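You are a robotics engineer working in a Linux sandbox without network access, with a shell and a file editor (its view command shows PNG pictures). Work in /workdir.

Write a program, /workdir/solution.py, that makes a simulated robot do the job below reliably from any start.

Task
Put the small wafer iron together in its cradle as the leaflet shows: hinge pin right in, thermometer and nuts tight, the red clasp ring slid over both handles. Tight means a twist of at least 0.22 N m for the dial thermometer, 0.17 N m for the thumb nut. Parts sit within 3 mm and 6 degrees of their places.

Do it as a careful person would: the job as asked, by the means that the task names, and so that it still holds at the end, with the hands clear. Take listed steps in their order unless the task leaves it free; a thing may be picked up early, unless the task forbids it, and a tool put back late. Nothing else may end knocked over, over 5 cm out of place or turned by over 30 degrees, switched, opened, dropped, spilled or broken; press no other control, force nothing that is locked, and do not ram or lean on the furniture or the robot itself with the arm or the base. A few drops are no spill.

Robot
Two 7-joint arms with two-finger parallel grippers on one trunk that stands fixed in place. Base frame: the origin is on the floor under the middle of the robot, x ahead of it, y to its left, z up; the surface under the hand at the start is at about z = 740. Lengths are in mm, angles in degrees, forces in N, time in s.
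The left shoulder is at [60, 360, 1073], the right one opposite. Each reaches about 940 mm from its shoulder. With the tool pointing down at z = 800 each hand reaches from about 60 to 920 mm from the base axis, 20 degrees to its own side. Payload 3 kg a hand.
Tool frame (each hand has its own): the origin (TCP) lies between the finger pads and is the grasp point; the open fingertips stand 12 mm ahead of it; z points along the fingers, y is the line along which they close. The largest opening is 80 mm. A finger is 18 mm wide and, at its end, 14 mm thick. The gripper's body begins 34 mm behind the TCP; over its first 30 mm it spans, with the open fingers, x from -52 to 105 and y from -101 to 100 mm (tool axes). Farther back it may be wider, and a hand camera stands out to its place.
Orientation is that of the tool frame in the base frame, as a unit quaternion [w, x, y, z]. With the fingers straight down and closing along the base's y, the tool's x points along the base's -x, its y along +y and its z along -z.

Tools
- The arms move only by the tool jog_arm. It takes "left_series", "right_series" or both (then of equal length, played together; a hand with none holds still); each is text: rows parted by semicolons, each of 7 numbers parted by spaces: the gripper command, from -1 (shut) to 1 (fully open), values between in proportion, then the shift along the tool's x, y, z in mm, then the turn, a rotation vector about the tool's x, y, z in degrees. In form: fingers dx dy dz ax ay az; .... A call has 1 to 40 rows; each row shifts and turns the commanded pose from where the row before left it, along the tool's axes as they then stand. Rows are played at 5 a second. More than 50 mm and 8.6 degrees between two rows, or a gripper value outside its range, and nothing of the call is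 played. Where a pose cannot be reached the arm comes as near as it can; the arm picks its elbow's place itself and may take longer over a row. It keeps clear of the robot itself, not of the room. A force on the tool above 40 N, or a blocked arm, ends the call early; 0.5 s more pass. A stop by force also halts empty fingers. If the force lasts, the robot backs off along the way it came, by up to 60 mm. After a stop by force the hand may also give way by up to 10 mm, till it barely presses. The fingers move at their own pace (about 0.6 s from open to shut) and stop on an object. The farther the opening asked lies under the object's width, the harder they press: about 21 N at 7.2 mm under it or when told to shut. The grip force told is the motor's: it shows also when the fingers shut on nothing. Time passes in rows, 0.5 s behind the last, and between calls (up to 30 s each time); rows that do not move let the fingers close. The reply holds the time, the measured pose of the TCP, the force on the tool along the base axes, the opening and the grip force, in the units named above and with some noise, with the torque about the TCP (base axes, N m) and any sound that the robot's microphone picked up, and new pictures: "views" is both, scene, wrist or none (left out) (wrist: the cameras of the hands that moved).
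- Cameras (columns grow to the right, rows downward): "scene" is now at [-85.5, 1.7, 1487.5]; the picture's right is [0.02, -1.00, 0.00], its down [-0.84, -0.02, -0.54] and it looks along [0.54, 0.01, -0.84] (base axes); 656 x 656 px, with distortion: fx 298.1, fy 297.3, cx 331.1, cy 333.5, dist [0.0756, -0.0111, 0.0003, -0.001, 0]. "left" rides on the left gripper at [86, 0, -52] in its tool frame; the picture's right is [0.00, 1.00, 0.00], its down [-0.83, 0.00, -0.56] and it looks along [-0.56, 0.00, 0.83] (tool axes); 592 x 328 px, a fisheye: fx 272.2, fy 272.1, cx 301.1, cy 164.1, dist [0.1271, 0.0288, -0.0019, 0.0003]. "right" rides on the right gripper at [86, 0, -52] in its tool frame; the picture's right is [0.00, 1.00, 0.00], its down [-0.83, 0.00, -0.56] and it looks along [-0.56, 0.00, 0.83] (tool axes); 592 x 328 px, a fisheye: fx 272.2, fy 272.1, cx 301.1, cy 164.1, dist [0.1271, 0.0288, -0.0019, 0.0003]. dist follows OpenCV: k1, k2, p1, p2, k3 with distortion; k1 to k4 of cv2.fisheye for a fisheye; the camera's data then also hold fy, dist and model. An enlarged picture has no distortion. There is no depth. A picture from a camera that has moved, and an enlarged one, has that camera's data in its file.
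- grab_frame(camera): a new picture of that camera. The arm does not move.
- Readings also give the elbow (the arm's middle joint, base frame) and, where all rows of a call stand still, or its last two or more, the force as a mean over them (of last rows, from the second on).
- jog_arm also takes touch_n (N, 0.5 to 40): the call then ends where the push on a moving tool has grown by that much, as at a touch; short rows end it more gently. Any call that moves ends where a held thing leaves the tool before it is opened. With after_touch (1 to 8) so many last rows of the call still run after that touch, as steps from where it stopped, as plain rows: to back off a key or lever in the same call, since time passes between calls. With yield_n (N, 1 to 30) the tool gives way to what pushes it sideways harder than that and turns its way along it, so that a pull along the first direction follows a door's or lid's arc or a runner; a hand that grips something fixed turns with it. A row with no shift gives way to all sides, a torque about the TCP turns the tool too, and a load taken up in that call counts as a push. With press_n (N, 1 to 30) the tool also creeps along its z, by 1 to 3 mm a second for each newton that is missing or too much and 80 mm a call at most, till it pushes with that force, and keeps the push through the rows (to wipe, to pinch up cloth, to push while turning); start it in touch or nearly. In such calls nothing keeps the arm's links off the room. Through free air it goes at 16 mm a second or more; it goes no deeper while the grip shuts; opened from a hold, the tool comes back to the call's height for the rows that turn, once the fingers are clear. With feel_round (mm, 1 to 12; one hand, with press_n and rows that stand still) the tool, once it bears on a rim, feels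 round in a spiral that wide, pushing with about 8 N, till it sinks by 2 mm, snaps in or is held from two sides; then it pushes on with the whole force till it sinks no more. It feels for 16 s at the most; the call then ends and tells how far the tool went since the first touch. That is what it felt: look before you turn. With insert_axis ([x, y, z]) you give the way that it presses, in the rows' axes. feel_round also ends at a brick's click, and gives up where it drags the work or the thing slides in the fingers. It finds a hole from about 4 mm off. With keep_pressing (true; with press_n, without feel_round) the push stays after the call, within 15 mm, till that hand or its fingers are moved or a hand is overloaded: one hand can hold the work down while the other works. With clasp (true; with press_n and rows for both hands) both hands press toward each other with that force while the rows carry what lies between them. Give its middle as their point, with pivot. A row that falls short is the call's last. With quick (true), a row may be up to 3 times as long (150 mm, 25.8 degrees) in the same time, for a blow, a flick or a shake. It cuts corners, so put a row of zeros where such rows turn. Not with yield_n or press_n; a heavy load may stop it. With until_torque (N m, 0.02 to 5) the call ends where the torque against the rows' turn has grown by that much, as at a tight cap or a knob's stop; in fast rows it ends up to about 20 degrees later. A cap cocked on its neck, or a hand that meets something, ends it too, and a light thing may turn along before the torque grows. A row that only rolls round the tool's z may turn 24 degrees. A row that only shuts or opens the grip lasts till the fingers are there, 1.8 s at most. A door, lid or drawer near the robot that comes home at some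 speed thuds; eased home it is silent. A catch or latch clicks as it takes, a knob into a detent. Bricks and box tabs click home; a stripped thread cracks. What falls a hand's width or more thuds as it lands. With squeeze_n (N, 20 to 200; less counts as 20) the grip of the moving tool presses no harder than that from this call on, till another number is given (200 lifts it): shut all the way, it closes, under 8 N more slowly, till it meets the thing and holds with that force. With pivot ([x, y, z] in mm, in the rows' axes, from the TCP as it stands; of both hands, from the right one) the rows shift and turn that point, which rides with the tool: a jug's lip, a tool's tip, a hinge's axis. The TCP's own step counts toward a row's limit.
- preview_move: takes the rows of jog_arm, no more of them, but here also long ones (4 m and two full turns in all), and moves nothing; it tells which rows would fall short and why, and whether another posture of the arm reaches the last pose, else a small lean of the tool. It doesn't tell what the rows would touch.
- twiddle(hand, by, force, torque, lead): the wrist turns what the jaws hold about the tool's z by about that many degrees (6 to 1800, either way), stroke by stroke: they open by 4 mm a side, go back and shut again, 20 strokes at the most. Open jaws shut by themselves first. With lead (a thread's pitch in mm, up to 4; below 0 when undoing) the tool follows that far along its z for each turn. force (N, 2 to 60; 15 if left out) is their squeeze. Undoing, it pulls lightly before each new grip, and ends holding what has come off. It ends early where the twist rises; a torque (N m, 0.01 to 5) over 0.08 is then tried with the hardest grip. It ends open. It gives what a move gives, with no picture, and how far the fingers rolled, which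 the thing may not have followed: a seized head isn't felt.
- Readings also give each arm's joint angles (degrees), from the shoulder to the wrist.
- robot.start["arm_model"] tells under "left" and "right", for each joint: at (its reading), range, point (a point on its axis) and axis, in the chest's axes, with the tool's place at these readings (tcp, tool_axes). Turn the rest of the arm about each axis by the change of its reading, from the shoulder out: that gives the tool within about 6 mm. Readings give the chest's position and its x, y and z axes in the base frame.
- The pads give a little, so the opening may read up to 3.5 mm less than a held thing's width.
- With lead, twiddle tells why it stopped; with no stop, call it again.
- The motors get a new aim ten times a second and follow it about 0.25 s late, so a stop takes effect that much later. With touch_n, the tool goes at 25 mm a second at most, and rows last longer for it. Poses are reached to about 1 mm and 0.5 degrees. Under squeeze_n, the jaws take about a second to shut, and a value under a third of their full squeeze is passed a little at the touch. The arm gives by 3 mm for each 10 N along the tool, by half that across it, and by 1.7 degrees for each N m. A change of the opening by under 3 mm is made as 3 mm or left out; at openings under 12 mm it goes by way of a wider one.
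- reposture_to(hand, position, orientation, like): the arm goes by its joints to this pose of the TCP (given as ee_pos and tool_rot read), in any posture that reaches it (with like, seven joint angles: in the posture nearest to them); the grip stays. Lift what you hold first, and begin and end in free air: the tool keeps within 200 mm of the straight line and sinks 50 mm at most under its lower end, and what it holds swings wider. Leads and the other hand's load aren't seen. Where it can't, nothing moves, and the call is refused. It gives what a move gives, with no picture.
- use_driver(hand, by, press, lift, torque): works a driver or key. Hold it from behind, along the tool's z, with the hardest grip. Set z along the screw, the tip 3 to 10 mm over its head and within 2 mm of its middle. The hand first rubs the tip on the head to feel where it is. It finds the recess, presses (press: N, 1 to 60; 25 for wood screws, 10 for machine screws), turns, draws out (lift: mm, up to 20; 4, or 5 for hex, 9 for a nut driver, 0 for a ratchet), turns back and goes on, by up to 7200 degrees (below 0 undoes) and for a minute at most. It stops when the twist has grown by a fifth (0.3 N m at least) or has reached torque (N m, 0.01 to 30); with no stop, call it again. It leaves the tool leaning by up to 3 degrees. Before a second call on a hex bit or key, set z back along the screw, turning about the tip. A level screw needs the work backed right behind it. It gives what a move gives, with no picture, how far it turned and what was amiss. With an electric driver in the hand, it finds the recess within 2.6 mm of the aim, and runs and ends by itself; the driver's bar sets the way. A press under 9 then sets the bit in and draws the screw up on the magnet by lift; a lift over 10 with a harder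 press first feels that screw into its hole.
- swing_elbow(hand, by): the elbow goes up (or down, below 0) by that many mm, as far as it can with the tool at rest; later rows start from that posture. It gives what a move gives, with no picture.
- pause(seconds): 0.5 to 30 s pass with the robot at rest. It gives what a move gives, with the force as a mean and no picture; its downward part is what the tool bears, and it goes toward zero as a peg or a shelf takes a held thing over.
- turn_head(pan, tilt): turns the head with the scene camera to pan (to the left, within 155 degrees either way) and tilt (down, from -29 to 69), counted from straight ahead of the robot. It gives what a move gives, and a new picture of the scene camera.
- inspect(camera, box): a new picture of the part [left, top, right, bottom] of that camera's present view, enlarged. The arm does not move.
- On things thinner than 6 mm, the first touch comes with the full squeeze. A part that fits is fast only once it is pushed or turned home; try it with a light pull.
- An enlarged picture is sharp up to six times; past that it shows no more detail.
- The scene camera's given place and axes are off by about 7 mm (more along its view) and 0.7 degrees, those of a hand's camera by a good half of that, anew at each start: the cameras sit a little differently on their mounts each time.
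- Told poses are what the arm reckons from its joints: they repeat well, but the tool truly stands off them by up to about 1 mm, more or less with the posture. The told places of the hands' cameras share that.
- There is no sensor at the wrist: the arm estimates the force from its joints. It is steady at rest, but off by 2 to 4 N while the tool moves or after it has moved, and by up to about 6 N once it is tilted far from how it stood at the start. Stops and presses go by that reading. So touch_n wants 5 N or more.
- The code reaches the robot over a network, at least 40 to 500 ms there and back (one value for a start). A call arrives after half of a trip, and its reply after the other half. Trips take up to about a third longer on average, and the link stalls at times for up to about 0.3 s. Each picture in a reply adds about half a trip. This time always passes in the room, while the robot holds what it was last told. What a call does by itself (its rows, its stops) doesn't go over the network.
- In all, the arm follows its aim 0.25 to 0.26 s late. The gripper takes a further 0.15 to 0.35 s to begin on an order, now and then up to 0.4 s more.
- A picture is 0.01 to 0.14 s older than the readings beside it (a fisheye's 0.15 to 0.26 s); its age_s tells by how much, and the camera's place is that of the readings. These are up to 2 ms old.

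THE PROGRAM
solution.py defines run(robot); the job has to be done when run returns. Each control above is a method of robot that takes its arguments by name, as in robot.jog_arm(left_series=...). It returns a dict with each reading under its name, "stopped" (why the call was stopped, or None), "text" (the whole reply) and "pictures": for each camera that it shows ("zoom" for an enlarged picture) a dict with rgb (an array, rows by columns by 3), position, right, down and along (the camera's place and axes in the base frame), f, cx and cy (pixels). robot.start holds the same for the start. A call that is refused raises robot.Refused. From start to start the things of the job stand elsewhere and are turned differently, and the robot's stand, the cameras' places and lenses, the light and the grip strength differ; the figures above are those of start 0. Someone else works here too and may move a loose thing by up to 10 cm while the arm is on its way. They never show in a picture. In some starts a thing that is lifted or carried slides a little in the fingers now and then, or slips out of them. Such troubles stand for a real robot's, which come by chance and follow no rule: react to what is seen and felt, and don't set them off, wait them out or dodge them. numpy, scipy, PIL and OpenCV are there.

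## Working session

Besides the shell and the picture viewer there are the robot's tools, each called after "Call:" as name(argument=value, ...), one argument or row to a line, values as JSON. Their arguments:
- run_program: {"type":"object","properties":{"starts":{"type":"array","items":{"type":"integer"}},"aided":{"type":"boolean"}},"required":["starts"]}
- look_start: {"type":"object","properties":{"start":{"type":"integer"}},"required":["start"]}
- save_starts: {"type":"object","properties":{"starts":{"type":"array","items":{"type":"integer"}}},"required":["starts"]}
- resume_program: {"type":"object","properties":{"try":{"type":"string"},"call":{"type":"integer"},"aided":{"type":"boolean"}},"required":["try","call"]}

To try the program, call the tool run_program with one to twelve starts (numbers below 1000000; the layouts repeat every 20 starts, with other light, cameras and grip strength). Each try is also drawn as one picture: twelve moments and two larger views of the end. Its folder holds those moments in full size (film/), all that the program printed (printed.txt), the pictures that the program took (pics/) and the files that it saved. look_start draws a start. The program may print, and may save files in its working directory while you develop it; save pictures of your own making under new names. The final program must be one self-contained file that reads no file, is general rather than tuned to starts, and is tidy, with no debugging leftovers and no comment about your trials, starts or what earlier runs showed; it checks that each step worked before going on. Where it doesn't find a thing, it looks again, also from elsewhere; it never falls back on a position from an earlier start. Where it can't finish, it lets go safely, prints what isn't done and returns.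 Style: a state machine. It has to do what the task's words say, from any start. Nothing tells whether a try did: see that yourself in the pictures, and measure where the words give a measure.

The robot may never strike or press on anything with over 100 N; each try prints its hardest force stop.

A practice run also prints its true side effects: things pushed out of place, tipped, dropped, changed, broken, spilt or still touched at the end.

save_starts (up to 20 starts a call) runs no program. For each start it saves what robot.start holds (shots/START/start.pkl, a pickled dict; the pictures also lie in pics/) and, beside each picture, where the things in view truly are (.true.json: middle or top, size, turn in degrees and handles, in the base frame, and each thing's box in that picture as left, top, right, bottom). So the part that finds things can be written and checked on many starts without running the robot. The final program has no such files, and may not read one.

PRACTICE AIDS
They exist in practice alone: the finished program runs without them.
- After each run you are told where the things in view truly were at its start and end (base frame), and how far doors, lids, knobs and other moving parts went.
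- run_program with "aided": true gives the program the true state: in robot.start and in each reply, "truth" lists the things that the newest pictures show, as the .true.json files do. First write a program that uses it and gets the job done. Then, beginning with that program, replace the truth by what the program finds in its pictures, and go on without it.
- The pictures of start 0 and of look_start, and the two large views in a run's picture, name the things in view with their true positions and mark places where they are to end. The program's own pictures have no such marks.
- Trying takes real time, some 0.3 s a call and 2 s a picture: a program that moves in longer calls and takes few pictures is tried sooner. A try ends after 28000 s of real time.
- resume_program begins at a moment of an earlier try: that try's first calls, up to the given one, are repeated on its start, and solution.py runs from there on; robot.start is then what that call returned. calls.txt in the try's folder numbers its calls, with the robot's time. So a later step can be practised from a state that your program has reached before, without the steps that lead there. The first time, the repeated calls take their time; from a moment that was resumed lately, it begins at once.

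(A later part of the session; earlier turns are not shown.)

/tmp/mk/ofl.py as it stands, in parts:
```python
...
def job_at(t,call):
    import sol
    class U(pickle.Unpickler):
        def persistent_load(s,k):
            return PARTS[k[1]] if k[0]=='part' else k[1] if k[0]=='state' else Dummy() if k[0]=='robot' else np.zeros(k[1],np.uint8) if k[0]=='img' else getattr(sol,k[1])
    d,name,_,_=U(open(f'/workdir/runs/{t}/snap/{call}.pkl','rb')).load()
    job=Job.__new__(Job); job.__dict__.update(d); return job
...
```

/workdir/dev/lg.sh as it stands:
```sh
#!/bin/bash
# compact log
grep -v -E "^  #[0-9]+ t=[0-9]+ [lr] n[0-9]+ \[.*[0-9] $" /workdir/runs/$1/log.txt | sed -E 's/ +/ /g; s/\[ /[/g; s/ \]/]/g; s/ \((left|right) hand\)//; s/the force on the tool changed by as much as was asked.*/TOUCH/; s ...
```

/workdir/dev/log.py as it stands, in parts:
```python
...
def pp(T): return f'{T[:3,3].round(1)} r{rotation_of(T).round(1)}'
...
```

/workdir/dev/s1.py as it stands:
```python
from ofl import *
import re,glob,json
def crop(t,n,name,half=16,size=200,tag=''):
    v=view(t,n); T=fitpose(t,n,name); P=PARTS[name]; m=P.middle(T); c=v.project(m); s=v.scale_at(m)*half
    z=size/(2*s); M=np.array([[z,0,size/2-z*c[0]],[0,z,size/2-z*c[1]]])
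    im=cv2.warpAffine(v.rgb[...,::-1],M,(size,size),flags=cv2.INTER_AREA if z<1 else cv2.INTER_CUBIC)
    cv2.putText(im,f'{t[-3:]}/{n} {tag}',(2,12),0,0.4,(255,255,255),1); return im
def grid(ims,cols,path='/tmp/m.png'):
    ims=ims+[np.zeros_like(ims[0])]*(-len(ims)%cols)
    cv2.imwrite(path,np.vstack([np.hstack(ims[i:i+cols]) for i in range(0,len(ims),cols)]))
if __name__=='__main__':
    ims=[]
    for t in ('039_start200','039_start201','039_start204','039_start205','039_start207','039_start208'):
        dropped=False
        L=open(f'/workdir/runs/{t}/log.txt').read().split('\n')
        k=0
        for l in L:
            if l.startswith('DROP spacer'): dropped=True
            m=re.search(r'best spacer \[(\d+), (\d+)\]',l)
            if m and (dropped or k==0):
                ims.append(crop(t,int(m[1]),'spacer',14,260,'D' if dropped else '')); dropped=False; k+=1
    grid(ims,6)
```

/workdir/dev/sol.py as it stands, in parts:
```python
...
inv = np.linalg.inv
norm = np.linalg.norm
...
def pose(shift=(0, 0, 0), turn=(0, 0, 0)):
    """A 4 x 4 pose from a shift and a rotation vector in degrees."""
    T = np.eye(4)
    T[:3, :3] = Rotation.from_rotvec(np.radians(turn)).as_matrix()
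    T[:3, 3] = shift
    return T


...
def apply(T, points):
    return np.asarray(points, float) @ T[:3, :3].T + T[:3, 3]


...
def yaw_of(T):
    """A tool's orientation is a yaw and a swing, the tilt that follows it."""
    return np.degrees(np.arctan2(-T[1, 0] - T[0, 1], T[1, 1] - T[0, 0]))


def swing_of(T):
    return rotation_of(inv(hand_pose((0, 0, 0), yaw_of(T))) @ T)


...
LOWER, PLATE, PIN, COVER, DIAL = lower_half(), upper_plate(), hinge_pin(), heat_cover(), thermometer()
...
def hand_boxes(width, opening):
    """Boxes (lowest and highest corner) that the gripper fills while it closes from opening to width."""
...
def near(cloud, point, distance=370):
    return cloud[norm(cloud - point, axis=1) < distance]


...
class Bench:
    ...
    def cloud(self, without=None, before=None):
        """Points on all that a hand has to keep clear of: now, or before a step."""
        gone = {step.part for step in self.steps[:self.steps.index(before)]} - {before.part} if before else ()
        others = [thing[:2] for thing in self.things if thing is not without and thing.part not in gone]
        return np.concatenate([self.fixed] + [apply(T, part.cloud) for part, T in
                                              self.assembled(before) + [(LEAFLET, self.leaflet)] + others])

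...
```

```bash
cd /workdir; dev/lg.sh 042_start208 190 | grep -v -E "^ (plan|stock|fit)" | awk '/^== (measure|choose|search|recover|grasp|carry|push|check|set_down)/{print; d=0; next} /^== drag/{d=1} d||/trouble|best/' | head -70;  grep -A9 "^== drag" runs/042_start208/log.txt | sed -E 's/ +/ /g' | cut -c1-170 | head -24
```

```text
== choose spacer (call 375)
== measure spacer (call 375)
 best spacer [90, 91] [499.4 39.9 744.6] z [-0.02 0. 1.] 0.78 of [0.78 0.77 0.77] 
== grasp spacer (call 384)
!! trouble something is in the way of the spacer
== recover spacer (call 389)
== search spacer (call 393)
== choose spacer (call 396)
== measure spacer (call 396)
 best spacer [95, 96] [499.3 39.9 744.7] z [-0.02 0. 1.] 0.79 of [0.79 0.79 0.79] 
== measure spacer (call 409)
 best spacer [98, 99] [499.9 41.2 745.2] z [-0.01 0. 1.] 0.86 of [0.85 0.85 0.85] 
== drag spacer (call 422)
 #426 t=991 r n19 {'touch_n': 8} [494.1 40.2 767.4] err [1.69 -0.99 0.48] [0.2 0.1 0.3] F [-1.9 -0.2 3.4] J [-80 -58 128 129 -13 -11 -95] w 0.0 29.5 
 #427 t=993 r n6 {'touch_n': 6} [493.9 40.2 765.3] err [1.49 -0.99 6.38] [0.2 0.1 0.3] F [-0.2 1.1 4.2] J [-80 -59 129 129 -13 -11 -95] w 0.0 28.6 stopped in row 4: TOUCH
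 #429 t=998 r n15 {'touch_n': 15} [449.1 39.6 763.6] err [0.3 -0.6 -1.7] [0.2 0.1 0.3] F [3.4 -0.1 2.1] J [-73 -58 127 134 -11 -11 -92] w 0.0 29.2 
== search spacer (call 431)
== choose spacer (call 434)
== measure spacer (call 438)
 best spacer [102, 103] [498.9 40. 744.1] z [-0.01 -0. 1.] 0.78 of [0.78 0.77 0.77] 
== measure spacer (call 451)
 best spacer [105, 106] [498.9 41.2 746.3] z [-0.01 -0. 1.] 0.89 of [0.89 0.89 0.89] 
== drag spacer (call 464)
 #470 t=1104 r n19 {'touch_n': 8} [492.4 40.9 767.3] err [0.92 -0.35 -0.73] [-0.3 0.1 0.] F [0. 1.4 4.] J [-80 -58 127 129 -19 -10 -89] w 0.0 28.1 
 #471 t=1106 r n6 {'touch_n': 6} [491.8 41.1 765.2] err [0.32 -0.15 5.17] [-0.3 0.1 0.] F [-0.4 1. 4.4] J [-80 -59 127 128 -19 -10 -89] w 0.0 28.6 stopped in row 5: TOUCH
 #473 t=1111 r n15 {'touch_n': 15} [447. 41.4 763.5] err [0.2 0.4 -1.7] [-0.1 0.1 0.1] F [1.6 0.9 2.7] J [-72 -58 126 134 -18 -10 -86] w 0.0 28.8 
== search spacer (call 475)
== choose spacer (call 478)
== measure spacer (call 482)
 best spacer [109, 110] [498.2 40.1 744.1] z [-0.01 0. 1.] 0.78 of [0.78 0.78 0.78] 
== measure spacer (call 495)
 best spacer [112, 113] [498.7 41.1 745.2] z [0. 0.01 1.] 0.83 of [0.83 0.83 0.83] 
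== drag spacer (call 508)
 #514 t=1220 r n19 {'touch_n': 8} [491.7 40.6 766.8] err [0.43 -0.46 -0.18] [0.2 0.1 0.2] F [-1. 0.3 4.2] J [-80 -59 126 128 -23 -10 -85] w 0.0 28.6 
 #515 t=1222 r n6 {'touch_n': 6} [491.7 40.6 765.2] err [0.43 -0.46 6.22] [0.2 0.1 0.2] F [0.1 0.1 3.7] J [-80 -59 126 128 -23 -11 -85] w 0.0 28.7 stopped in row 4: TOUCH
 #517 t=1227 r n15 {'touch_n': 15} [447.1 40.5 764.] err [0.3 -0.1 -1.2] [0.1 -0.1 0.3] F [1.9 0.3 4.4] J [-72 -59 125 134 -22 -11 -82] w 0.0 28.5 
== search spacer (call 519)
== choose spacer (call 522)
== measure spacer (call 526)
 best spacer [116, 117] [497.1 40.2 744.4] z [-0.02 -0.01 1.] 0.8 of [0.8 0.8 0.8] 
== measure spacer (call 537)
 best spacer [119, 120] [496.5 41.6 747.1] z [0.01 -0.02 1.] 0.88 of [0.88 0.87 0.87] 
== drag spacer (call 550)
 #556 t=1329 r n19 {'touch_n': 8} [491.6 41.4 769.9] err [0.4 -0.21 -0.5] [0.1 -0.1 0.] F [-0.3 1.4 2.9] J [-97 -44 142 127 -22 -2 -100] w 0.0 29.0 
 #557 t=1332 r n6 {'touch_n': 6} [491.6 41.5 765.4] err [0.4 -0.11 3.] [0.1 -0.1 0.] F [0.1 0.1 4.4] J [-98 -45 142 127 -22 -2 -100] w 0.0 28.6 stopped in row 6: TOUCH
 #559 t=1337 r n15 {'touch_n': 15} [446.5 41.3 763.3] err [0.2 -0. -2.] [0.1 -0.1 0.] F [1.9 -0.4 2.5] J [-89 -44 138 132 -22 -4 -96] w 0.0 28.7 
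== search spacer (call 561)
== choose spacer (call 564)
== measure spacer (call 566)
 best spacer [123, 124] [495.5 40.4 744.2] z [-0.01 0. 1.] 0.8 of [0.8 0.8 0.8] 
== measure spacer (call 579)
 best spacer [126, 127] [495.2 41.7 747.2] z [0.01 -0.01 1.] 0.87 of [0.86 0.86 0.86] 
== drag spacer (call 592)
 #598 t=1446 r n19 {'touch_n': 8} [490.5 41.6 770.7] err [0.61 -0.15 0.18] [0.1 -0.1 -0.2] F [-0.4 0. 3.2] J [50 36 -8 119 -80 16 -60] w 0.0 28.5 
 #599 t=1449 r n6 {'touch_n': 6} [490.4 42.3 764.8] err [0.51 0.55 2.28] [0.1 -0.1 -0.2] F [-0.5 -0.3 4.4] J [50 36 -8 119 -80 16 -59] w 0.0 29.0 stopped in row 6: TOUCH
 #601 t=1454 r n15 {'touch_n': 15} [445.1 41.4 763.3] err [-0.1 -1. -1.5] [0.2 -0.3 -0.2] F [1.4 -0.5 2.] J [53 34 -8 124 -85 17 -51] w 0.0 28.2 
== search spacer (call 603)
== choose spacer (call 606)
== measure spacer (call 608)
 best spacer [130, 131] [493.6 40.2 744.7] z [-0.01 0. 1.] 0.8 of [0.8 0.8 0.8] 
== measure spacer (call 619)
 best spacer [133, 134] [494.2 41. 745.3] z [-0.01 -0. 1.] 0.84 of [0.84 0.84 0.84] 
== grasp spacer (call 628)
== carry spacer (call 635)
== push spacer (call 645)
== check spacer (call 648)
 best spacer [138] [537.5 30.9 795.6] z [-0. -0. 1.] 0.82 of [0.82 0.82 0.75] [2.8 0.6]
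== choose spacer (call 649)
== drag spacer (call 422)
 #423 t=979 r n1 [ 299.5 -699.8 1050. ] err [ 0. -0.1 -0.1] [-0.1 -0.3 0.2] F [-0.9 0.7 1.7] J [-85 -25 28 144 14 58 -66] w 0.0 28.5 
 #425 t=987 r n29 [460.3 42.3 800.7] err [-2. 1.11 0.33] [0.2 0.1 0.4] F [ 0.1 -0.7 4.4] J [-72 -53 124 135 -12 -8 -96] w 0.0 29.2 
 #426 t=991 r n19 {'touch_n': 8} [494.1 40.2 767.4] err [ 1.69 -0.99 0.48] [0.2 0.1 0.3] F [-1.9 -0.2 3.4] J [-80 -58 128 129 -13 -11 -95] w 0.0 29.5 
 #427 t=993 r n6 {'touch_n': 6} [493.9 40.2 765.3] err [ 1.49 -0.99 6.38] [0.2 0.1 0.3] F [-0.2 1.1 4.2] J [-80 -59 129 129 -13 -11 -95] w 0.0 28.6 stopped in row 4 (righ
 #428 t=994 r n2 [493.8 40.2 765.3] err [ 1.39 -0.99 1.5 ] [0.2 0.1 0.3] F [0.1 0.7 6.1] J [-80 -59 129 129 -13 -11 -95] w 0.0 29.2 
 #429 t=998 r n15 {'touch_n': 15} [449.1 39.6 763.6] err [ 0.3 -0.6 -1.7] [0.2 0.1 0.3] F [ 3.4 -0.1 2.1] J [-73 -58 127 134 -11 -11 -92] w 0.0 29.2 
 #430 t=1000 r n3 [419.3 39.7 797.3] err [ 0.61 -0.5 -1.44] [0.2 0.1 0.3] F [2.4 1.2 1.3] J [-65 -53 123 140 -12 -8 -92] w 0.0 28.8 
 #431 t=1001 r n1 [419.3 39.7 797.2] err [ 0. 0. -0.1] [0.2 0.1 0.3] F [2.4 1.3 1.3] J [-65 -53 123 140 -12 -8 -92] w 39.9 0.1 
== search spacer (call 431)
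--
== drag spacer (call 464)
 #465 t=1089 r n1 [ 301.8 -700.9 1049.4] err [ 0. 0.1 -0.2] [0. 0.1 0.1] F [ 0.1 0.1 -0.8] J [-80 -23 24 144 11 58 -64] w 0.0 29.0 
 #467 t=1096 r n29 [459.4 42.2 803. ] err [-1.97 0.95 1.53] [0.3 0.1 0.1] F [-0.5 -2.2 4.3] J [-72 -52 123 135 -19 -8 -90] w 0.0 28.3 
 #469 t=1099 r n2 [461.4 41. 801.7] err [ 0.03 -0.25 0.23] [-0.3 0.1 0. ] F [-1.2 -0.3 3.7] J [-72 -53 123 135 -19 -7 -90] w 0.0 28.8 
 #470 t=1104 r n19 {'touch_n': 8} [492.4 40.9 767.3] err [ 0.92 -0.35 -0.73] [-0.3 0.1 0. ] F [0. 1.4 4. ] J [-80 -58 127 129 -19 -10 -89] w 0.0 28.1 
 #471 t=1106 r n6 {'touch_n': 6} [491.8 41.1 765.2] err [ 0.32 -0.15 5.17] [-0.3 0.1 0. ] F [-0.4 1. 4.4] J [-80 -59 127 128 -19 -10 -89] w 0.0 28.6 stopped in row 5 (rig
 #472 t=1107 r n2 [491.8 41. 765.2] err [ 0.32 -0.25 1.5 ] [-0.1 0.1 -0. ] F [-0.4 0.5 8.5] J [-80 -59 127 128 -19 -10 -89] w 0.0 28.7 
 #473 t=1111 r n15 {'touch_n': 15} [447. 41.4 763.5] err [ 0.2 0.4 -1.7] [-0.1 0.1 0.1] F [1.6 0.9 2.7] J [-72 -58 126 134 -18 -10 -86] w 0.0 28.8 
 #474 t=1113 r n3 [417.1 41.2 797. ] err [ 0.41 0.2 -1.64] [-0.3 0.1 0. ] F [ 0.8 -0.3 1.6] J [-65 -53 122 139 -18 -7 -86] w 0.0 28.5 
 #475 t=1114 r n1 [417.2 41.2 796.9] err [ 0.1 0. -0.1] [-0.3 0.1 0. ] F [ 0.7 -0.2 1.5] J [-65 -53 122 139 -18 -7 -86] w 39.9 0.0 
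--
== drag spacer (call 508)
 #509 t=1206 r n1 [ 300.3 -699.7 1049.8] err [ 0. -0.1 0. ] [ 0.3 0.1 -0.1] F [-1.8 0.5 1.5] J [-76 -23 20 144 9 58 -62] w 0.0 28.7 
```

```bash
cd /workdir; grep -E "^  #38[5-9]" runs/042_start208/log.txt | sed -E 's/ +/ /g' | cut -c1-330; grep "plan spacer" runs/042_start208/log.txt | head -3;  cd dev; cat > s9.py <<'EOF'
from s1 import *
job=job_at('042_start208',389); b=job.bench; th=job.thing; a=job.arm
cl=near(b.cloud(th),th.pose[:3,3]); B=hand_boxes(job.plan.hold.width,job.plan.opening)
for T in (job.plan.take,a.tcp):
    print(pp(T),yaw_of(T),swing_of(T))
    P=apply(inv(T),cl)
    for k in range(7):
        o=np.maximum(np.maximum(B[k,0]-P,P-B[k,1]),0); d=norm(o,axis=1); i=d.argmin(); print(k,round(d[i],1),'tool',P[i].round(1),'iron',apply(inv(b.centred[LOWER]),cl[i]).round(1))
EOF
python3 s9.py; ls ../runs/042_start208/pics | head -3; python3 vw.py 042_start208 92 100 101 102 103 -c 3 -s 500
```

```text
 #386 t=891 l n29 [469.6 31.4 797.8] err [-0.5 -0.65 0.32] [-0. -0. -0.1] F [ 2. -1.8 1.7] J [ 13 28 27 131 -88 35 -49] w 31.1 0.0 
 #388 t=893 l n3 [476.8 33.2 785.9] err [ 0.31 -0.32 -0.36] [-0.2 -0.2 -0.1] F [-1. -3.6 3.7] J [ 13 30 26 130 -90 35 -48] w 31.1 0.0 
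 #389 t=897 l n13 {'touch_n': 8} [488.6 35.9 763.3] err [-3.35 -1.76 4.75] [-0.2 -0.2 -0.1] F [-2.1 -2.4 3. ] J [ 12 35 26 127 -94 36 -47] w 31.1 0.1 stopped in row 13 (left hand): the force on the tool changed by as much as was asked; the commanded pose now lies on the row's line, as far along as the tool got
    plan spacer 1.8s left 11.3 open 30.8 take [492.  38. 759.] yaw -165 sw [-0. 30.] put [535. -38. 807.] yaw -91 sw [ 0. 30.]
    plan spacer 1.5s left 10.4 open 30.8 take [492.  38. 759.] yaw -165 sw [-0. 30.] put [421.  57. 759.] yaw -120 sw [-0. 30.]
    plan spacer 0.9s left 2.6 open 30.8 take [425.  64. 754.] yaw -150 sw [0. 0.] put [536. -30. 802.] yaw -76 sw [ 0. -0.]
[491.8  37.9 758.5] r[-168.8  -22.2  -45.2] -164.99999414279102 [-0. 30. -0.]
0 4.4 tool [13.9 29.8  0.8] iron [162.5 -30.5   0. ]
1 7.5 tool [11.3 41.4 -0.7] iron [174.5 -30.5   0. ]
2 12.9 tool [21.9 -5.   5.4] iron [126.5 -30.5   0. ]
3 17.6 tool [21.9 -5.   5.4] iron [126.5 -30.5   0. ]
4 7.3 tool [ 41.2  77.4 -28.2] iron [206.2  -9.5  38.7]
5 2.9 tool [ 68.5  19.4 -39.1] iron [145.4  -6.7  61.8]
6 53.7 tool [ 54.   76.2 -47.5] iron [204.7  -8.4  61.8]
[488.6  35.9 763.3] r[-168.9  -22.2  -45.5] -165.01447317217472 [-0.22 30.12  0.  ]
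0 4.8 tool [14.  31.6  6.5] iron [165.5 -30.5   0. ]
1 12.5 tool [19.3 43.4  0.4] iron [176.5 -26.    8. ]
2 13.4 tool [22.7 -6.1 11.4] iron [126.5 -30.5   0. ]
3 21.4 tool [  5.9 -58.6   1.4] iron [ 80.8 -62.7   0. ]
4 11.2 tool [ 45.1  76.4 -27.2] iron [206.2  -9.5  44.9]
5 9.1 tool [ 69.3  18.5 -32.9] iron [145.4  -6.7  61.8]
6 59.8 tool [ 54.7  75.3 -41.1] iron [204.7  -8.4  61.8]
428_zoom.json
428_zoom.png
432_zoom.json
```

```bash
cd /workdir; wc -l src/*.py; ls dev | head -80; ls runs | tail -30
```

```text
  108 src/10_geometry.py
  116 src/20_shapes.py
  166 src/30_models.py
  276 src/40_views.py
  223 src/50_arm.py
  192 src/60_plans.py
  114 src/70_bench.py
  646 src/80_job.py
 1841 total
_resume.py
around.sh
ba.py
build.sh
c1.py
c12.py
c13.py
c14.py
c15.py
c2.py
c3.py
c4.py
c5.py
c6.py
c7.py
c8.py
c9.py
cal.pkl
d1.py
d2.py
d3.py
d4.py
dimfit.py
dm.py
drops.py
e1.py
e2.py
e3.py
e4.py
e40.py
e41.py
e5.py
ed.py
explib.py
f1.py
f2.py
f3.py
fit0.py
g1.py
g2.py
g3.py
g4.py
g5.py
g6.py
g7.py
g8.py
h1.py
h2.py
h3.py
h4.py
h5.py
h6.py
lg.sh
log.py
lower.pkl
m10.py
m11.py
m12.py
m13.py
m5.py
m6.py
m7.py
m8.py
m9.py
mock.py
mont.py
off.py
ofl.py
p1.py
r1.py
r2.py
resume.sh
s1.py
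s2.py
s3.py
s4.py
s5.py
s6.py
s7.py
s8.py
034_start108
034_start111
034_start91
034_start93
035_start101
036_start101
037_start101
038_start109
038_start110
038_start112
038_start113
038_start114
038_start115
038_start116
038_start117
038_start118
038_start119
038_start126
038_start131
039_start200
039_start201
039_start202
039_start203
039_start204
039_start205
039_start207
039_start208
040_start204
041_start204
042_start208
```

```bash
cd /workdir; cat src/80_job.py
```

```text
# ---------------------------------------------------------------- the state machine

PATIENCE = 9    # setbacks in one step before the job is given up
PIN_IN_LUG = 44     # so far short of its seat, the first lug guides the pin


def fingers(tool, width):
    """The two fingers as shapes."""
    return [box(-10, 10, y0, y1, -45, FINGERTIP + 0.5, 20).at(tool)
            for y0, y1 in ((width / 2 - 0.5, width / 2 + 22), (-width / 2 - 22, -width / 2 + 0.5))]


PALM = box(-35, 27, -104, 104, -110, -36.5, 100)


def steadied(part, T):
    """The same pose without the noise of a fit: a part that nearly rests flat does so exactly, and a
    round one has its x axis as high as it can be."""
    middle = part.middle(T)
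    for rest in part.rests:
        up = max((sign * twin[:3, :3] @ rest[2, :3] for twin in part.twins for sign in (1, -1)), key=T[2, :3].dot)
        if part is not PIN and angle_between(up, T[2, :3]) < 4:
            T = pose(turn=np.degrees(np.cross(T[:3, :3] @ up, UP))) @ T
    if part.round:
        T = frame(T[:3, 3], UP if abs(T[2, 2]) < 0.999 else (1, 0, 0), T[:3, 2])
    return shifted(T, middle - part.middle(T))


class Job:
    """Each state is a method that does its share and gives the next state; None ends the job.
    A state that fails raises an exception, as a rule Trouble, which leads to the state recover."""

    def __init__(self, robot):
        self.robot = robot
        self.arms = [Arm(robot, 'left'), Arm(robot, 'right')]
        self.head = self.bench = None
        self.arm = None         # the arm that is out over the table
        self.step = None        # the step whose part is being handled
        self.thing = None       # that part as it lay
        self.spot = None        # where it is to be set down, if it cannot go straight to its seat
        self.plan = None
        self.held = None        # its pose in the tool's frame while it is in the hand
        self.failed = None      # the state that failed last
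        self.blocked = False    # whether that was for the arm alone
        self.setbacks = collections.Counter()

    # ------------------------------------------------------------ moving

    def boxes(self):
        """What the working hand fills, with its load."""
        boxes = hand_boxes(self.arm.width, max(self.arm.width, self.arm.opening))
        if self.held is None:
            return boxes
        load = apply(self.held, self.step.part.cloud)
        return np.concatenate([boxes, [(load.min(0), load.max(0))]])

    def travel(self, goal, *onward):
        """Takes the working hand to goal, by a way from which the arm can go on through the poses onward."""
        arm, boxes, cloud = self.arm, self.boxes(), self.bench.cloud()
        if min(clearance(T, boxes, COLUMNS) for T in (arm.aim, goal)) < 12:    # the arm itself keeps off them
            cloud = cloud[cloud[:, 0] > COLUMNS[:, 0].max()]
        for route in routes(arm, goal, boxes, cloud):
            if arm.can_follow(*route, *onward):
                return arm.move(*route) if self.held is None else arm.move(*route, step=25, turn=6)
        raise Blocked(arm, goal, 'there is no free way')

    def use(self, arm):
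        """Makes room for arm by sending the other one home. One that is cramped goes there too, to unwind."""
        out = self.arm
        if out is not None and (out is not arm or out.is_cramped()):
            try:
                self.travel(out.home)
            except Blocked:
                out.move(above(out.aim, out.home))
            if out.is_cramped():
                out.unwind()
        self.arm = arm

    def nearest_arm(self, point):
        return min(self.arms, key=lambda arm: norm(point - arm.shoulder))

    def short_of_seat(self, distance):
        """The tool pose with which the held part is that far from its seat."""
        return shifted(self.bench.seat(self.step) @ inv(self.held), -distance * self.bench.entry(self.step))

    def way_to_go(self, T):
        """How far the step's part at T is short of its seat, and how far off the line that leads there."""
        part, entry = self.step.part, self.bench.entry(self.step)
        miss = part.middle(self.bench.seat(self.step)) - part.middle(T)
        return miss @ entry, norm(np.cross(miss, entry))

    def is_at_seat(self, T):
        short, aside = self.way_to_go(T)
        return -5 < short < self.step.run_up and aside < 12

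    def is_entering(self, T):
        """Tells whether the step's part at T is on its pin or in its hole, and so is to be pushed on."""
        step, (short, aside) = self.step, self.way_to_go(T)
        return step.part is not PLATE and short < step.run_up - 8 and aside < (6 if short < step.thread + 3 else 2)

    def is_home(self, T):
        step = self.step
        short, aside = self.way_to_go(T)
        allowed = 1.2 if step.shaken else 2.0 if step.slides else 2.8
        turned = norm(rotation_of(inv(self.bench.seat(step)) @ T))
        return step.tight and short < allowed and aside < (5 if step.part is PLATE else 3.2) and turned < 5

    def release(self):
        self.arm.set_opening(max(self.arm.width, self.plan.hold.width + 6))
        self.held = None
        self.arm.move(self.arm.aim @ APPROACH, step=10)

    # ------------------------------------------------------------ planning

    def best_plan(self, arms, start, goal):
        plans = filter(None, (plan_move(arm, start, goal) for arm in arms))
        return min(plans, key=lambda plan: plan.price + 2 * (plan.arm is not self.arm), default=None)

    def plan_to_seat(self, T):
        """A plan for the part at T. One that is screwed on needs an arm that can stand right over its seat."""
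        bench, step = self.bench, self.step
        seat, cloud = bench.seat(step), bench.cloud(self.thing, before=step)
        arms = [arm for arm in self.arms if not step.torque or arm.stretch(seat @ HOLDS[step.part][0].tool) < 698]
        return self.best_plan(arms, Site(step.part, T, cloud),
                              Site(step.part, seat, cloud, -step.run_up * bench.entry(step)))

    def detours(self):
        """Ways to bring the thing to a free place on the table first, each with its price all the way to the seat,
        the pose there and the plan. A small part may be set down aslant, to drop flat."""
        part, start, cloud = self.step.part, self.bench.site(self.thing), self.bench.cloud(self.thing)
        places, options = self.bench.free_spots(self.thing)[:12:3], []
        for tried, (place, rest, yaw) in enumerate(itertools.product(places, part.rests, (0, 180, 90, -90))):
            turn, sides = pose(turn=(0, 0, yaw)), np.ptp(apply(rest, part.cloud), axis=0)
            safe = 0.42 * np.degrees(np.arctan2(sides, sides[2]))
            for slant in [(0, 0, 0), (0, safe[0], 0), (safe[1], 0, 0)][:3 if part.small else 1]:
                spot = part.lying(turn @ pose(turn=slant) @ rest, place)
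                plan = self.best_plan(self.arms, start, Site(part, spot, cloud))
                if plan:
                    onward = self.plan_to_seat(part.lying(turn @ rest, place))
                    options.append((plan.price + norm(slant) / 12 + (onward.price if onward else 30), spot, plan))
                    break
            if any(price < 9 + tried / 2 for price, _, _ in options):
                break
        return options

    def plan_errand(self):
        """Decides how the thing is taken, and whether it goes straight to its seat. If it lies too tight for
        that, it is dragged out first."""
        thing = self.thing
        direct = self.plan_to_seat(thing.pose) if self.step is self.bench.next_step() else None
        options = [(direct.price - 2, None, direct)] if direct else []
        if direct is None or direct.price > 7:
            options += self.detours()
        price, self.spot, plan = min(options, key=lambda option: option[0], default=(0, None, None))
        if plan is None or price > 7 and any(arm.mishaps_near(plan.take) for arm in self.arms):
            plan = plan_drag(self.arms, apply(thing.pose, thing.part.cloud), self.bench.cloud(thing)) or plan
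        if plan is None:
            raise Trouble(f'no hand can take the {thing.part.name}')
        self.plan = plan

    # ------------------------------------------------------------ looking

    def hand(self, tool=None):
        """The working hand and its load, which hide what lies behind them."""
        tool = self.arm.tcp if tool is None else tool
        load = [] if self.held is None else [self.step.part.solid.at(tool @ self.held)]
        return sum(fingers(tool, self.arm.width) + [PALM.at(tool)] + load).unseen()

    def look_from(self, point, distance, turn, span, target=None, unlike=None):
        """A view of point from about that distance and that turn off the straight way, if there is room for
        one. It is to show the target points past the iron, and to differ from the view unlike."""
        arm, solids, options = self.arm, self.bench.solids(), []
        ahead = bearing(point - arm.shoulder) / 2
        postures = ((30, 0), (42, 0), (15, 0), (42, -15), (30, -15), (42, -30), (30, 20))
        for aside, farther, posture in itertools.product((0, -25, 25, -50, 50, -80, 80), (0, 50), postures):
            tool = viewpoint(point, distance + farther, ahead + turn + aside, *posture)
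            eye = apply(tool, MOUNT[:3, 3])
            if arm.reaches(tool) and (unlike is None or angle_between(eye - point, unlike.eye - point) > 24):
                hidden = 0 if target is None else solids.hides(target, eye).mean()
                price = abs(aside) / 200 + farther / 1000 + postures.index(posture) / 200
                options.append((price + hidden + arm.mishaps_near(tool), tool))
        cloud = near(self.bench.cloud(), point, 450)
        for _, tool in sorted(options, key=lambda option: option[0]):
            if clearance(tool, hand_boxes(0, 80), cloud) > 20:
                self.travel(tool)
                return arm.look(point, span)
        return None

    def look_round(self, point, turn=0, target=None):
        """Takes stock of what lies round point."""
        view = self.look_from(point, 260, turn, 400, target)
        if view:
            self.bench.take_stock(view, [finger.points for finger in fingers(view.tool, self.arm.width)])

    def sight(self, base, view, point, screens):
        """Finds just where a half of the iron is near point: both have play. Tells whether it was found."""
        bench = self.bench
        group, screens = bench.group(base), screens + bench.solids(but=base)
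        T, match = track(Part(base.name, [(group, 'black')]), view, bench.centred[base], bench.bases[base], screens)
        if match > 0.4:
            mark = Part(base.name, [(group.around(apply(inv(T), point), self.step.part.radius + 32), 'black')])
            fine, fit = refine(mark, [view], T, [0.7, 0.7, 0.1, 0, 0, 0], 1.2, screens)
            bench.bases[base] = frame((fine if fit > 0.4 else T)[:3, 3], T[:3, 0], UP)
        return match > 0.4

    def gauge(self):
        """Finds how the part sits in the fingers now. Gives how far it has slid."""
        arm, part = self.arm, self.step.part
        view = arm.look(part.middle(arm.tcp @ self.held), min(400, 40 + 2.4 * part.radius))
        fits, shown = [], len(part.edges.at(self.held).visible(arm.mount[:3, 3]))
        for sag, tip, reach in itertools.product(range(-6, 13, 3), (0, -4, 4, -8, 8), (1.9, 4)):
            guess = inv(arm.tcp) @ raised(arm.tcp @ pose(turn=(0, tip, 0)) @ self.held, -sag)
            twist, match = adjust(part, [view], lambda x, _: inv(arm.mount) @ nudged(guess, x),
                                  [0.7, 0.5, 1.5, 0.5, 4, 1], reach, sum(fingers(inv(guess), arm.width)).unseen())
            held = nudged(guess, twist)
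            slid = norm(apply(held, part.cloud) - apply(self.held, part.cloud), axis=1).max()
            evidence = (match - 0.35) * min(1, len(part.edges.at(held).visible(arm.mount[:3, 3])) / (0.9 * shown))
            fits.append((evidence - 0.02 * np.hypot(sag / 3, tip / 8) - slid / 300, match, held, slid))
        _, match, held, slid = max(fits, key=lambda fit: fit[0])
        if match < 0.35:
            raise Trouble(f'the {part.name} has slipped in the fingers')
        self.held = held
        return slid

    def lookout(self):
        """A pose before the seat from which the camera sees the most of it past the held part."""
        bench, step = self.bench, self.step
        hover, base = self.short_of_seat(step.run_up), bench.bases[step.base]
        mark = bench.group(step.base).at(base).around(step.part.middle(bench.seat(step)), step.part.radius + 20)
        past = apply(self.held, step.part.cloud)[:, 0].max()
        cloud, solids, options = bench.cloud(), bench.solids(but=step.base), [(0, hover)]
        for rise, back in itertools.product((0, 12, 35), (0, 0.5 * past, past, past + 20, past + 50, past + 80)):
            tool = raised(hover, rise) @ pose((-back, 0, 0))
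            way = np.linspace(tool, above(hover, tool), 5)
            if self.arm.reaches(tool) and all(clearance(T, self.boxes(), cloud) > 5 for T in way):
                shown = (mark + solids + self.hand(tool)).visible(apply(tool, MOUNT[:3, 3]))
                _, down, depth = apply(inv(tool @ MOUNT), mark.points[shown]).T
                options.append((np.sum(abs(down) < 0.6 * depth) * (1 - (rise + back) / 400), tool))
        return max(options, key=lambda option: option[0])[1]

    def views_of_seat(self):
        """Views of the step's seat: from where the hand is, if that is near, and then from other sides."""
        part, seat = self.step.part, self.bench.seat(self.step)
        point, span = part.middle(seat), min(400, 60 + 2.4 * part.radius)
        if norm(self.arm.tcp[:3, 3] - point) < 130:
            yield self.arm.look(point, span)
        yield from filter(None, (self.look_from(point, 150 + part.radius, turn, span, apply(seat, part.cloud[::12]))
                                 for turn in (-60, 60, 0)))

    def locate(self, view):
        """The step's part on its way into the seat, and how well that fits the view."""
        bench, step = self.bench, self.step
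        part, seat = step.part, bench.seat(step)
        if not self.sight(step.base, view, part.middle(seat), self.hand() + part.solid.at(seat)):
            return seat, 0.0
        seat, entry, screens = bench.seat(step), bench.entry(step), self.hand() + bench.solids(but=part)
        spread = [2, 2, 1.5, 1, 1, 1.5] if part is PLATE else np.r_[0.7 + 1.3 * abs(entry), 1.5, 1.5, 1.5]
        fits = [refine(part, [view], shifted(seat, -short * entry), spread, reach, screens)
                for short in np.arange(0, min(step.run_up - 8, 25), 3) for reach in (1.9, 3)]
        return max([(seat, 0.0)] + [fit for fit in fits if self.way_to_go(fit[0])[0] > -2.2],
                   key=lambda fit: fit[1] - 0.005 * self.way_to_go(fit[0])[0])

    # ------------------------------------------------------------ states: getting to know the table
< truncated lines 266-352 >
        distance, span = 150 + part.radius, 50 + 2.4 * part.radius
        first = self.look_from(point, distance, -35, span, target)
        views = [view for view in (first, self.look_from(point, distance, 35, span, target, first)) if view]
        T, match = examine(part, views, self.thing.pose, bench.solids())
        bench.forget(self.thing)
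        if match < 0.35:
            raise Trouble(f'the {part.name} is not where it was')
        T = steadied(part, T)
        level = min((TABLE, TABLE + BOARD_HEIGHT), key=lambda level: abs(level - part.foot(T)))
        self.thing = Thing(part, raised(T, max(0, level - part.foot(T))), 1.0)
        bench.note(self.thing)
        self.plan_errand()
        state = self.measure if self.plan.arm is not self.arm else self.grasp if self.plan.opening else self.drag
        self.use(self.plan.arm)
        return state

    def drag(self):
        """Draws the part into the open with the fingertips on its top."""
        arm, plan = self.arm, self.plan
        self.bench.forget(self.thing)
        arm.set_opening(0)
        self.travel(raised(plan.take, 3) @ APPROACH, plan.take, plan.put)
        if arm.feel(raised(plan.take, 3), 8, 2.5) > 3:
            raise Trouble(f'something is in the way of the {self.step.part.name}')
        arm.feel(raised(plan.take, -5), 6)
        arm.move(raised(arm.aim, -1.5))
        arm.feel(shifted(arm.aim, (plan.put - plan.take)[:3, 3]), 15, 3)
        arm.move(arm.aim @ APPROACH)
        arm.set_opening(40)
        self.setbacks[self.step] += 1
        return self.search if self.setbacks[self.step] < PATIENCE else self.finish

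    def grasp(self):
        """Takes a last look from close by, takes the part and lifts it clear."""
        arm, part, plan, bench, T = self.arm, self.step.part, self.plan, self.bench, self.thing.pose
        arm.opening = plan.opening
        self.travel(plan.take @ APPROACH, plan.take, raised(plan.take, 25))
        view, screens = arm.look(part.middle(T), 40 + 2.4 * part.radius), self.hand() + bench.solids()
        if len((screens + part.edges.at(T)).visible(view.eye)) > 0.3 * len(part.edges.at(T).visible(view.eye)):
            spread = [2, 2, 0.2, 0, 0, 0 if part.round else 1]
            T, match = max((refine(part, [view], T, spread, reach, screens) for reach in (4, 1.9)),
                           key=lambda fit: fit[1])
            if match < 0.22:
                raise Trouble(f'the {part.name} has been moved')
        take = T @ inv(self.thing.pose) @ plan.take
        arm.move(take @ APPROACH, take @ pose((0, 0, -32)))
        if arm.feel(take, 8, 2.5) > 2:
            raise Trouble(f'something is in the way of the {part.name}')
        arm.set_opening(0)
        if abs(arm.width - plan.hold.width + 0.5) > 3:
            raise Trouble(f'the fingers missed the {part.name}')
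        bench.forget(self.thing)
        goal = bench.seat(self.step) if self.spot is None else self.spot
        centred = shifted(inv(take) @ T, apply(inv(arm.tcp), take[:3, 3]) * (1, 0, 1))
        self.held = min((centred @ twin for twin in part.twins),
                        key=lambda held: norm(rotation_of(inv(goal) @ plan.put @ held)))
        if self.is_entering(T):
            for place in bench.free_spots(self.thing)[:1]:
                self.plan = plan._replace(take=part.lying(T, place) @ inv(T) @ take)
            return self.push
        shift = way_out(apply(T, part.cloud), bench.cloud())
        self.plan = plan._replace(take=shifted(take, shift))
        arm.move(raised(take, 2), raised(self.plan.take, 2), raised(self.plan.take, 25), step=6)
        return self.carry if self.spot is None else self.set_down

    def set_down(self):
        """Lays the part on the table: at the spot chosen for it, or else where the plan has it come from."""
        arm, part = self.arm, self.step.part
        tool = self.plan.take if self.spot is None else self.spot @ inv(self.held)
        self.travel(raised(tool, 45), tool)
        arm.feel(raised(tool, -3), 6)
        self.bench.note(Thing(part, arm.tcp @ self.held, 1.0))
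        self.release()
        self.setbacks[self.step] += 1
        return self.choose if self.setbacks[self.step] < PATIENCE else self.finish

    def carry(self):
        """Brings the part before its seat and looks just where both are. A part that has slid gets a second look."""
        arm, step, bench = self.arm, self.step, self.bench
        self.travel(self.lookout(), self.short_of_seat(step.run_up), self.short_of_seat(0))
        slid = self.gauge()
        point = step.part.middle(bench.seat(step))
        if not self.sight(step.base, arm.look(point, min(300, 90 + 2 * step.part.radius)), point, self.hand()):
            raise Trouble(f'the seat of the {step.part.name} is not in sight')
        hover = self.short_of_seat(step.run_up)
        arm.move(above(hover, arm.aim), hover, step=12)
        if slid > 2.5:
            self.gauge()
        arm.move(self.short_of_seat(step.run_up - 3), step=12)
        arm.settle(self.short_of_seat(step.run_up - 3), bench.entry(step))
        return self.push

    def push(self):
        """Feels the part home, or down to its thread. Where it catches on a rim, it is pushed more firmly, and
        then the hand feels round for the way in. Not so the pin, which that would lever out of the fingers."""
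        arm, step = self.arm, self.step
        entry = self.bench.entry(step)
        for force, spiral in (step.push, 0), (20, 0), (step.push, 2.5):
            if spiral:
                arm.play([arm.aim] * 5, press_n=12, feel_round=spiral, insert_axis=(entry @ arm.aim[:3, :3]).tolist())
            arm.feel(shifted(arm.aim, (self.way_to_go(arm.aim @ self.held)[0] + 10) * entry), force)
            short, aside = self.way_to_go(arm.tcp @ self.held)
            arrived = short < step.thread + 3.5 and aside < 7
            if arrived or step.part is PIN and (short > PIN_IN_LUG or force > step.push):
                break
        if not arrived:
            raise Trouble(f'the {step.part.name} stuck {short:.0f} mm short')
        if step.part is NUT and short < 1 and not step.turns:
            self.spot = NUT.lying(arm.tcp @ self.held, self.bench.free_spots(self.thing)[0])
            raise Trouble('the thumb nut meets no thread: it seems to be upside down')
        for other in self.bench.steps:
            if other.done and other.slides and (step.torque or step.slides):
                other.shaken, other.tight = True, not step.torque   # screwing walks it out by more than shows
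        if step.torque:
            return self.tighten
        self.release()
        return self.check

    def tighten(self):
        """Screws the part down with the hand on its axis, until the wrist feels more than the twist asked for.
        Where the fingers slip before that, it is tried with less to spare."""
        arm, step, hold = self.arm, self.step, HOLDS[self.step.part][0]
        T = arm.tcp @ self.held
        short = self.way_to_go(T)[0]
        turns = max(short, step.thread - step.turns - 0.5, 0)
        height = turns - short + hold.tool[2, 3] - step.part.centre[2]
        centred = hand_pose(step.part.middle(T) + height * UP, yaw_of(arm.aim))
        self.held, self.bench.square = None, False
        if norm((centred - arm.tcp)[:3, 3]) > 1.2 or angle_between(arm.tcp[:3, 2], -UP) > 1.5:
            arm.set_opening(hold.width + 8)
            arm.move(centred, step=4, turn=3)
        turns += 2
        for spare in (1.3, 1.15, 1.03):
            stopped = None
            while turns > 0.1 and not stopped:
                rolled, stopped = arm.screw(turns, spare * step.torque)
                turns -= max(rolled, 0.2)
                step.turns += rolled
            if stopped:
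                step.tight = 'twist' in stopped
                break
            turns = 0.2
        self.release()
        return self.check

    def review(self):
        """Goes to look at a part that may have slid out of its seat."""
        self.use(self.nearest_arm(self.bench.seat(self.step)[:3, 3]))
        self.step.done = False
        return self.check

    def check(self):
        """Looks whether the part sits right. One that is on its way in, but not home, is taken again."""
        step, part, bench = self.step, self.step.part, self.bench
        fits = []
        for view in self.views_of_seat():
            T, match = self.locate(view)
            fits += [T] * (match > 0.5)
            if match > 0.7 or len(fits) > 1 or match > 0.5 and self.is_home(T):
                break
        felt_home = step.torque and step.tight and step.turns > step.thread - 2
        step.done, step.shaken = self.is_home(fits[-1]) if fits else bool(felt_home), False
        if step.done:
            if part is PLATE:
                bench.bases[PLATE] = frame((*fits[-1][:2, 3], bench.seat(step)[2, 3]), fits[-1][:3, 0], UP)
            return self.choose
        if not fits:
            step.turns = 0.0
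            raise Trouble(f'the {part.name} is not in its place')
        self.setbacks[step] += 0.5
        self.thing, self.spot, step.tight = Thing(part, steadied(part, fits[-1]), 1.0), None, not step.torque
        plan = self.plan_to_seat(self.thing.pose)
        if plan is None or self.setbacks[step] > PATIENCE:
            raise Trouble(f'the {part.name} does not go home')
        self.use(plan.arm)
        self.plan = plan._replace(put=plan.take)
        return self.grasp

    def line_up(self):
        """Pinches the ends of the handles, so that one lies over the other and the ring can pass."""
        bench = self.bench
        cloud = bench.cloud()
        cloud = cloud[norm(cloud - apply(bench.bases[LOWER], (256, 0, 12)), axis=1) > 26]
        plan = Site(LOWER, bench.bases[LOWER], cloud).easiest(self.arms, 30)
        arm, hold = plan.arm, plan.hold
        if arm is None:
            raise Trouble('no hand can reach the ends of the handles')
        self.use(arm)
        self.plan, arm.opening = plan, plan.opening
        self.travel(plan.take @ APPROACH, plan.take)
        tips = self.sight_tips()
        pinch = bench.bases[LOWER] @ hold.tool
        arm.move(pinch @ APPROACH)
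        if arm.feel(pinch, 8, 2.5) > 2:
            raise Trouble('something is in the way at the ends of the handles')
        arm.set_opening(0)
        lined_up = abs(arm.width - hold.width) < 2.5
        self.release()
        if not lined_up or self.sight_tips() > max(2.5, tips / 2):
            raise Trouble('the handles do not line up')
        bench.square = True
        return self.choose

    def sight_tips(self):
        """How far the end of one handle is off to the side of the other."""
        bases = self.bench.bases
        point = apply(bases[LOWER], (245, 0, 12))
        view = self.arm.look(point, 120)
        for base in (PLATE, LOWER):
            self.sight(base, view, point, self.hand())
        return abs(apply(inv(bases[LOWER]) @ bases[PLATE], (250, 0, 0))[1])

    # ------------------------------------------------------------ states: setbacks and the end

    def after(self, state, trouble):
        """The state that follows one that failed."""
        print(f'{state.__name__}: {trouble}')
        self.failed, self.blocked = state, isinstance(trouble, Blocked)
        self.setbacks[self.step] += 1
        if state == self.grasp:
            self.arm.mishaps.append(self.plan.take)
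        if state == self.push or state == self.carry and self.blocked:
            self.arm.mishaps.append(self.plan.put)
        if state == self.finish:
            return None
        return self.recover if self.setbacks[self.step] < PATIENCE else self.finish

    def recover(self):
        """Gets the hand clear. With the part still in it, it tries again; else it looks where the part is."""
        arm, step = self.arm, self.step
        for each in self.arms:
            each.rest()
        if self.failed in (self.find_iron, self.calibrate):
            self.use(None)
            return self.find_iron
        if self.held is not None and arm.width > 2.5:
            if self.is_at_seat(arm.tcp @ self.held):
                short = self.way_to_go(arm.tcp @ self.held)[0]
                arm.move(shifted(arm.aim, (short - step.run_up) * self.bench.entry(step)), step=4)
            if arm.width < 0.75 * self.plan.hold.width:     # it hangs lower now, by a thinner place
                self.held, self.spot = inv(arm.tcp) @ raised(arm.tcp @ self.held, -25), None
                return self.set_down
            self.use(arm)
            return self.carry if self.spot is None and self.setbacks[step] % 3 < 2 else self.set_down
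        at_seat = (self.failed in (self.push, self.tighten)
                   or self.failed == self.grasp and self.is_at_seat(self.thing.pose))
        if self.blocked and self.failed in (self.choose, self.measure, self.grasp, self.review, self.check):
            self.held = None
            self.use(arm)
            return self.review if at_seat or self.failed in (self.review, self.check) else self.choose
        if self.failed in (self.choose, self.survey, self.search, self.recover) or arm is None:
            self.held = None
            return self.survey
        if self.failed == self.line_up:
            self.release()
            return self.choose
        if self.held is not None:
            self.thing = Thing(step.part, arm.tcp @ self.held, 0)
        if self.failed not in (self.measure, self.check):
            self.release()
        return self.check if at_seat else self.search if self.setbacks[step] % 4 < 3 else self.survey

    def search(self):
        """Looks for the part round the place where it was last."""
        bench, part = self.bench, self.step.part
        last = bench.seat(self.step) if self.failed == self.check else self.thing.pose
        point = np.r_[part.middle(last)[:2], TABLE]
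        for turn in (0, 70, -70):
            self.look_round(point, turn)
            if part not in bench.missing():
                return self.choose
        raise Trouble(f'the {part.name} is lost')

    def finish(self):
        """Lays down what is still in the hand, takes the hands clear and tells what is not done."""
        if self.held is not None:
            with contextlib.suppress(Trouble, self.robot.Refused):
                self.spot = None
                self.set_down()
        steps = self.bench.steps if self.bench else leaflet_steps()
        undone = [step.part.name for step in steps if not step.done]
        print('Not done: ' + ', '.join(undone) if undone else 'The wafer iron is put together.')
        self.use(None)
        return None


def run(robot):
    job = Job(robot)
    state = job.find_iron
    while state:
        try:
            state = state()
        except Exception as trouble:    # whatever it is, the hands have to end up safe
            state = job.after(state, trouble)
```

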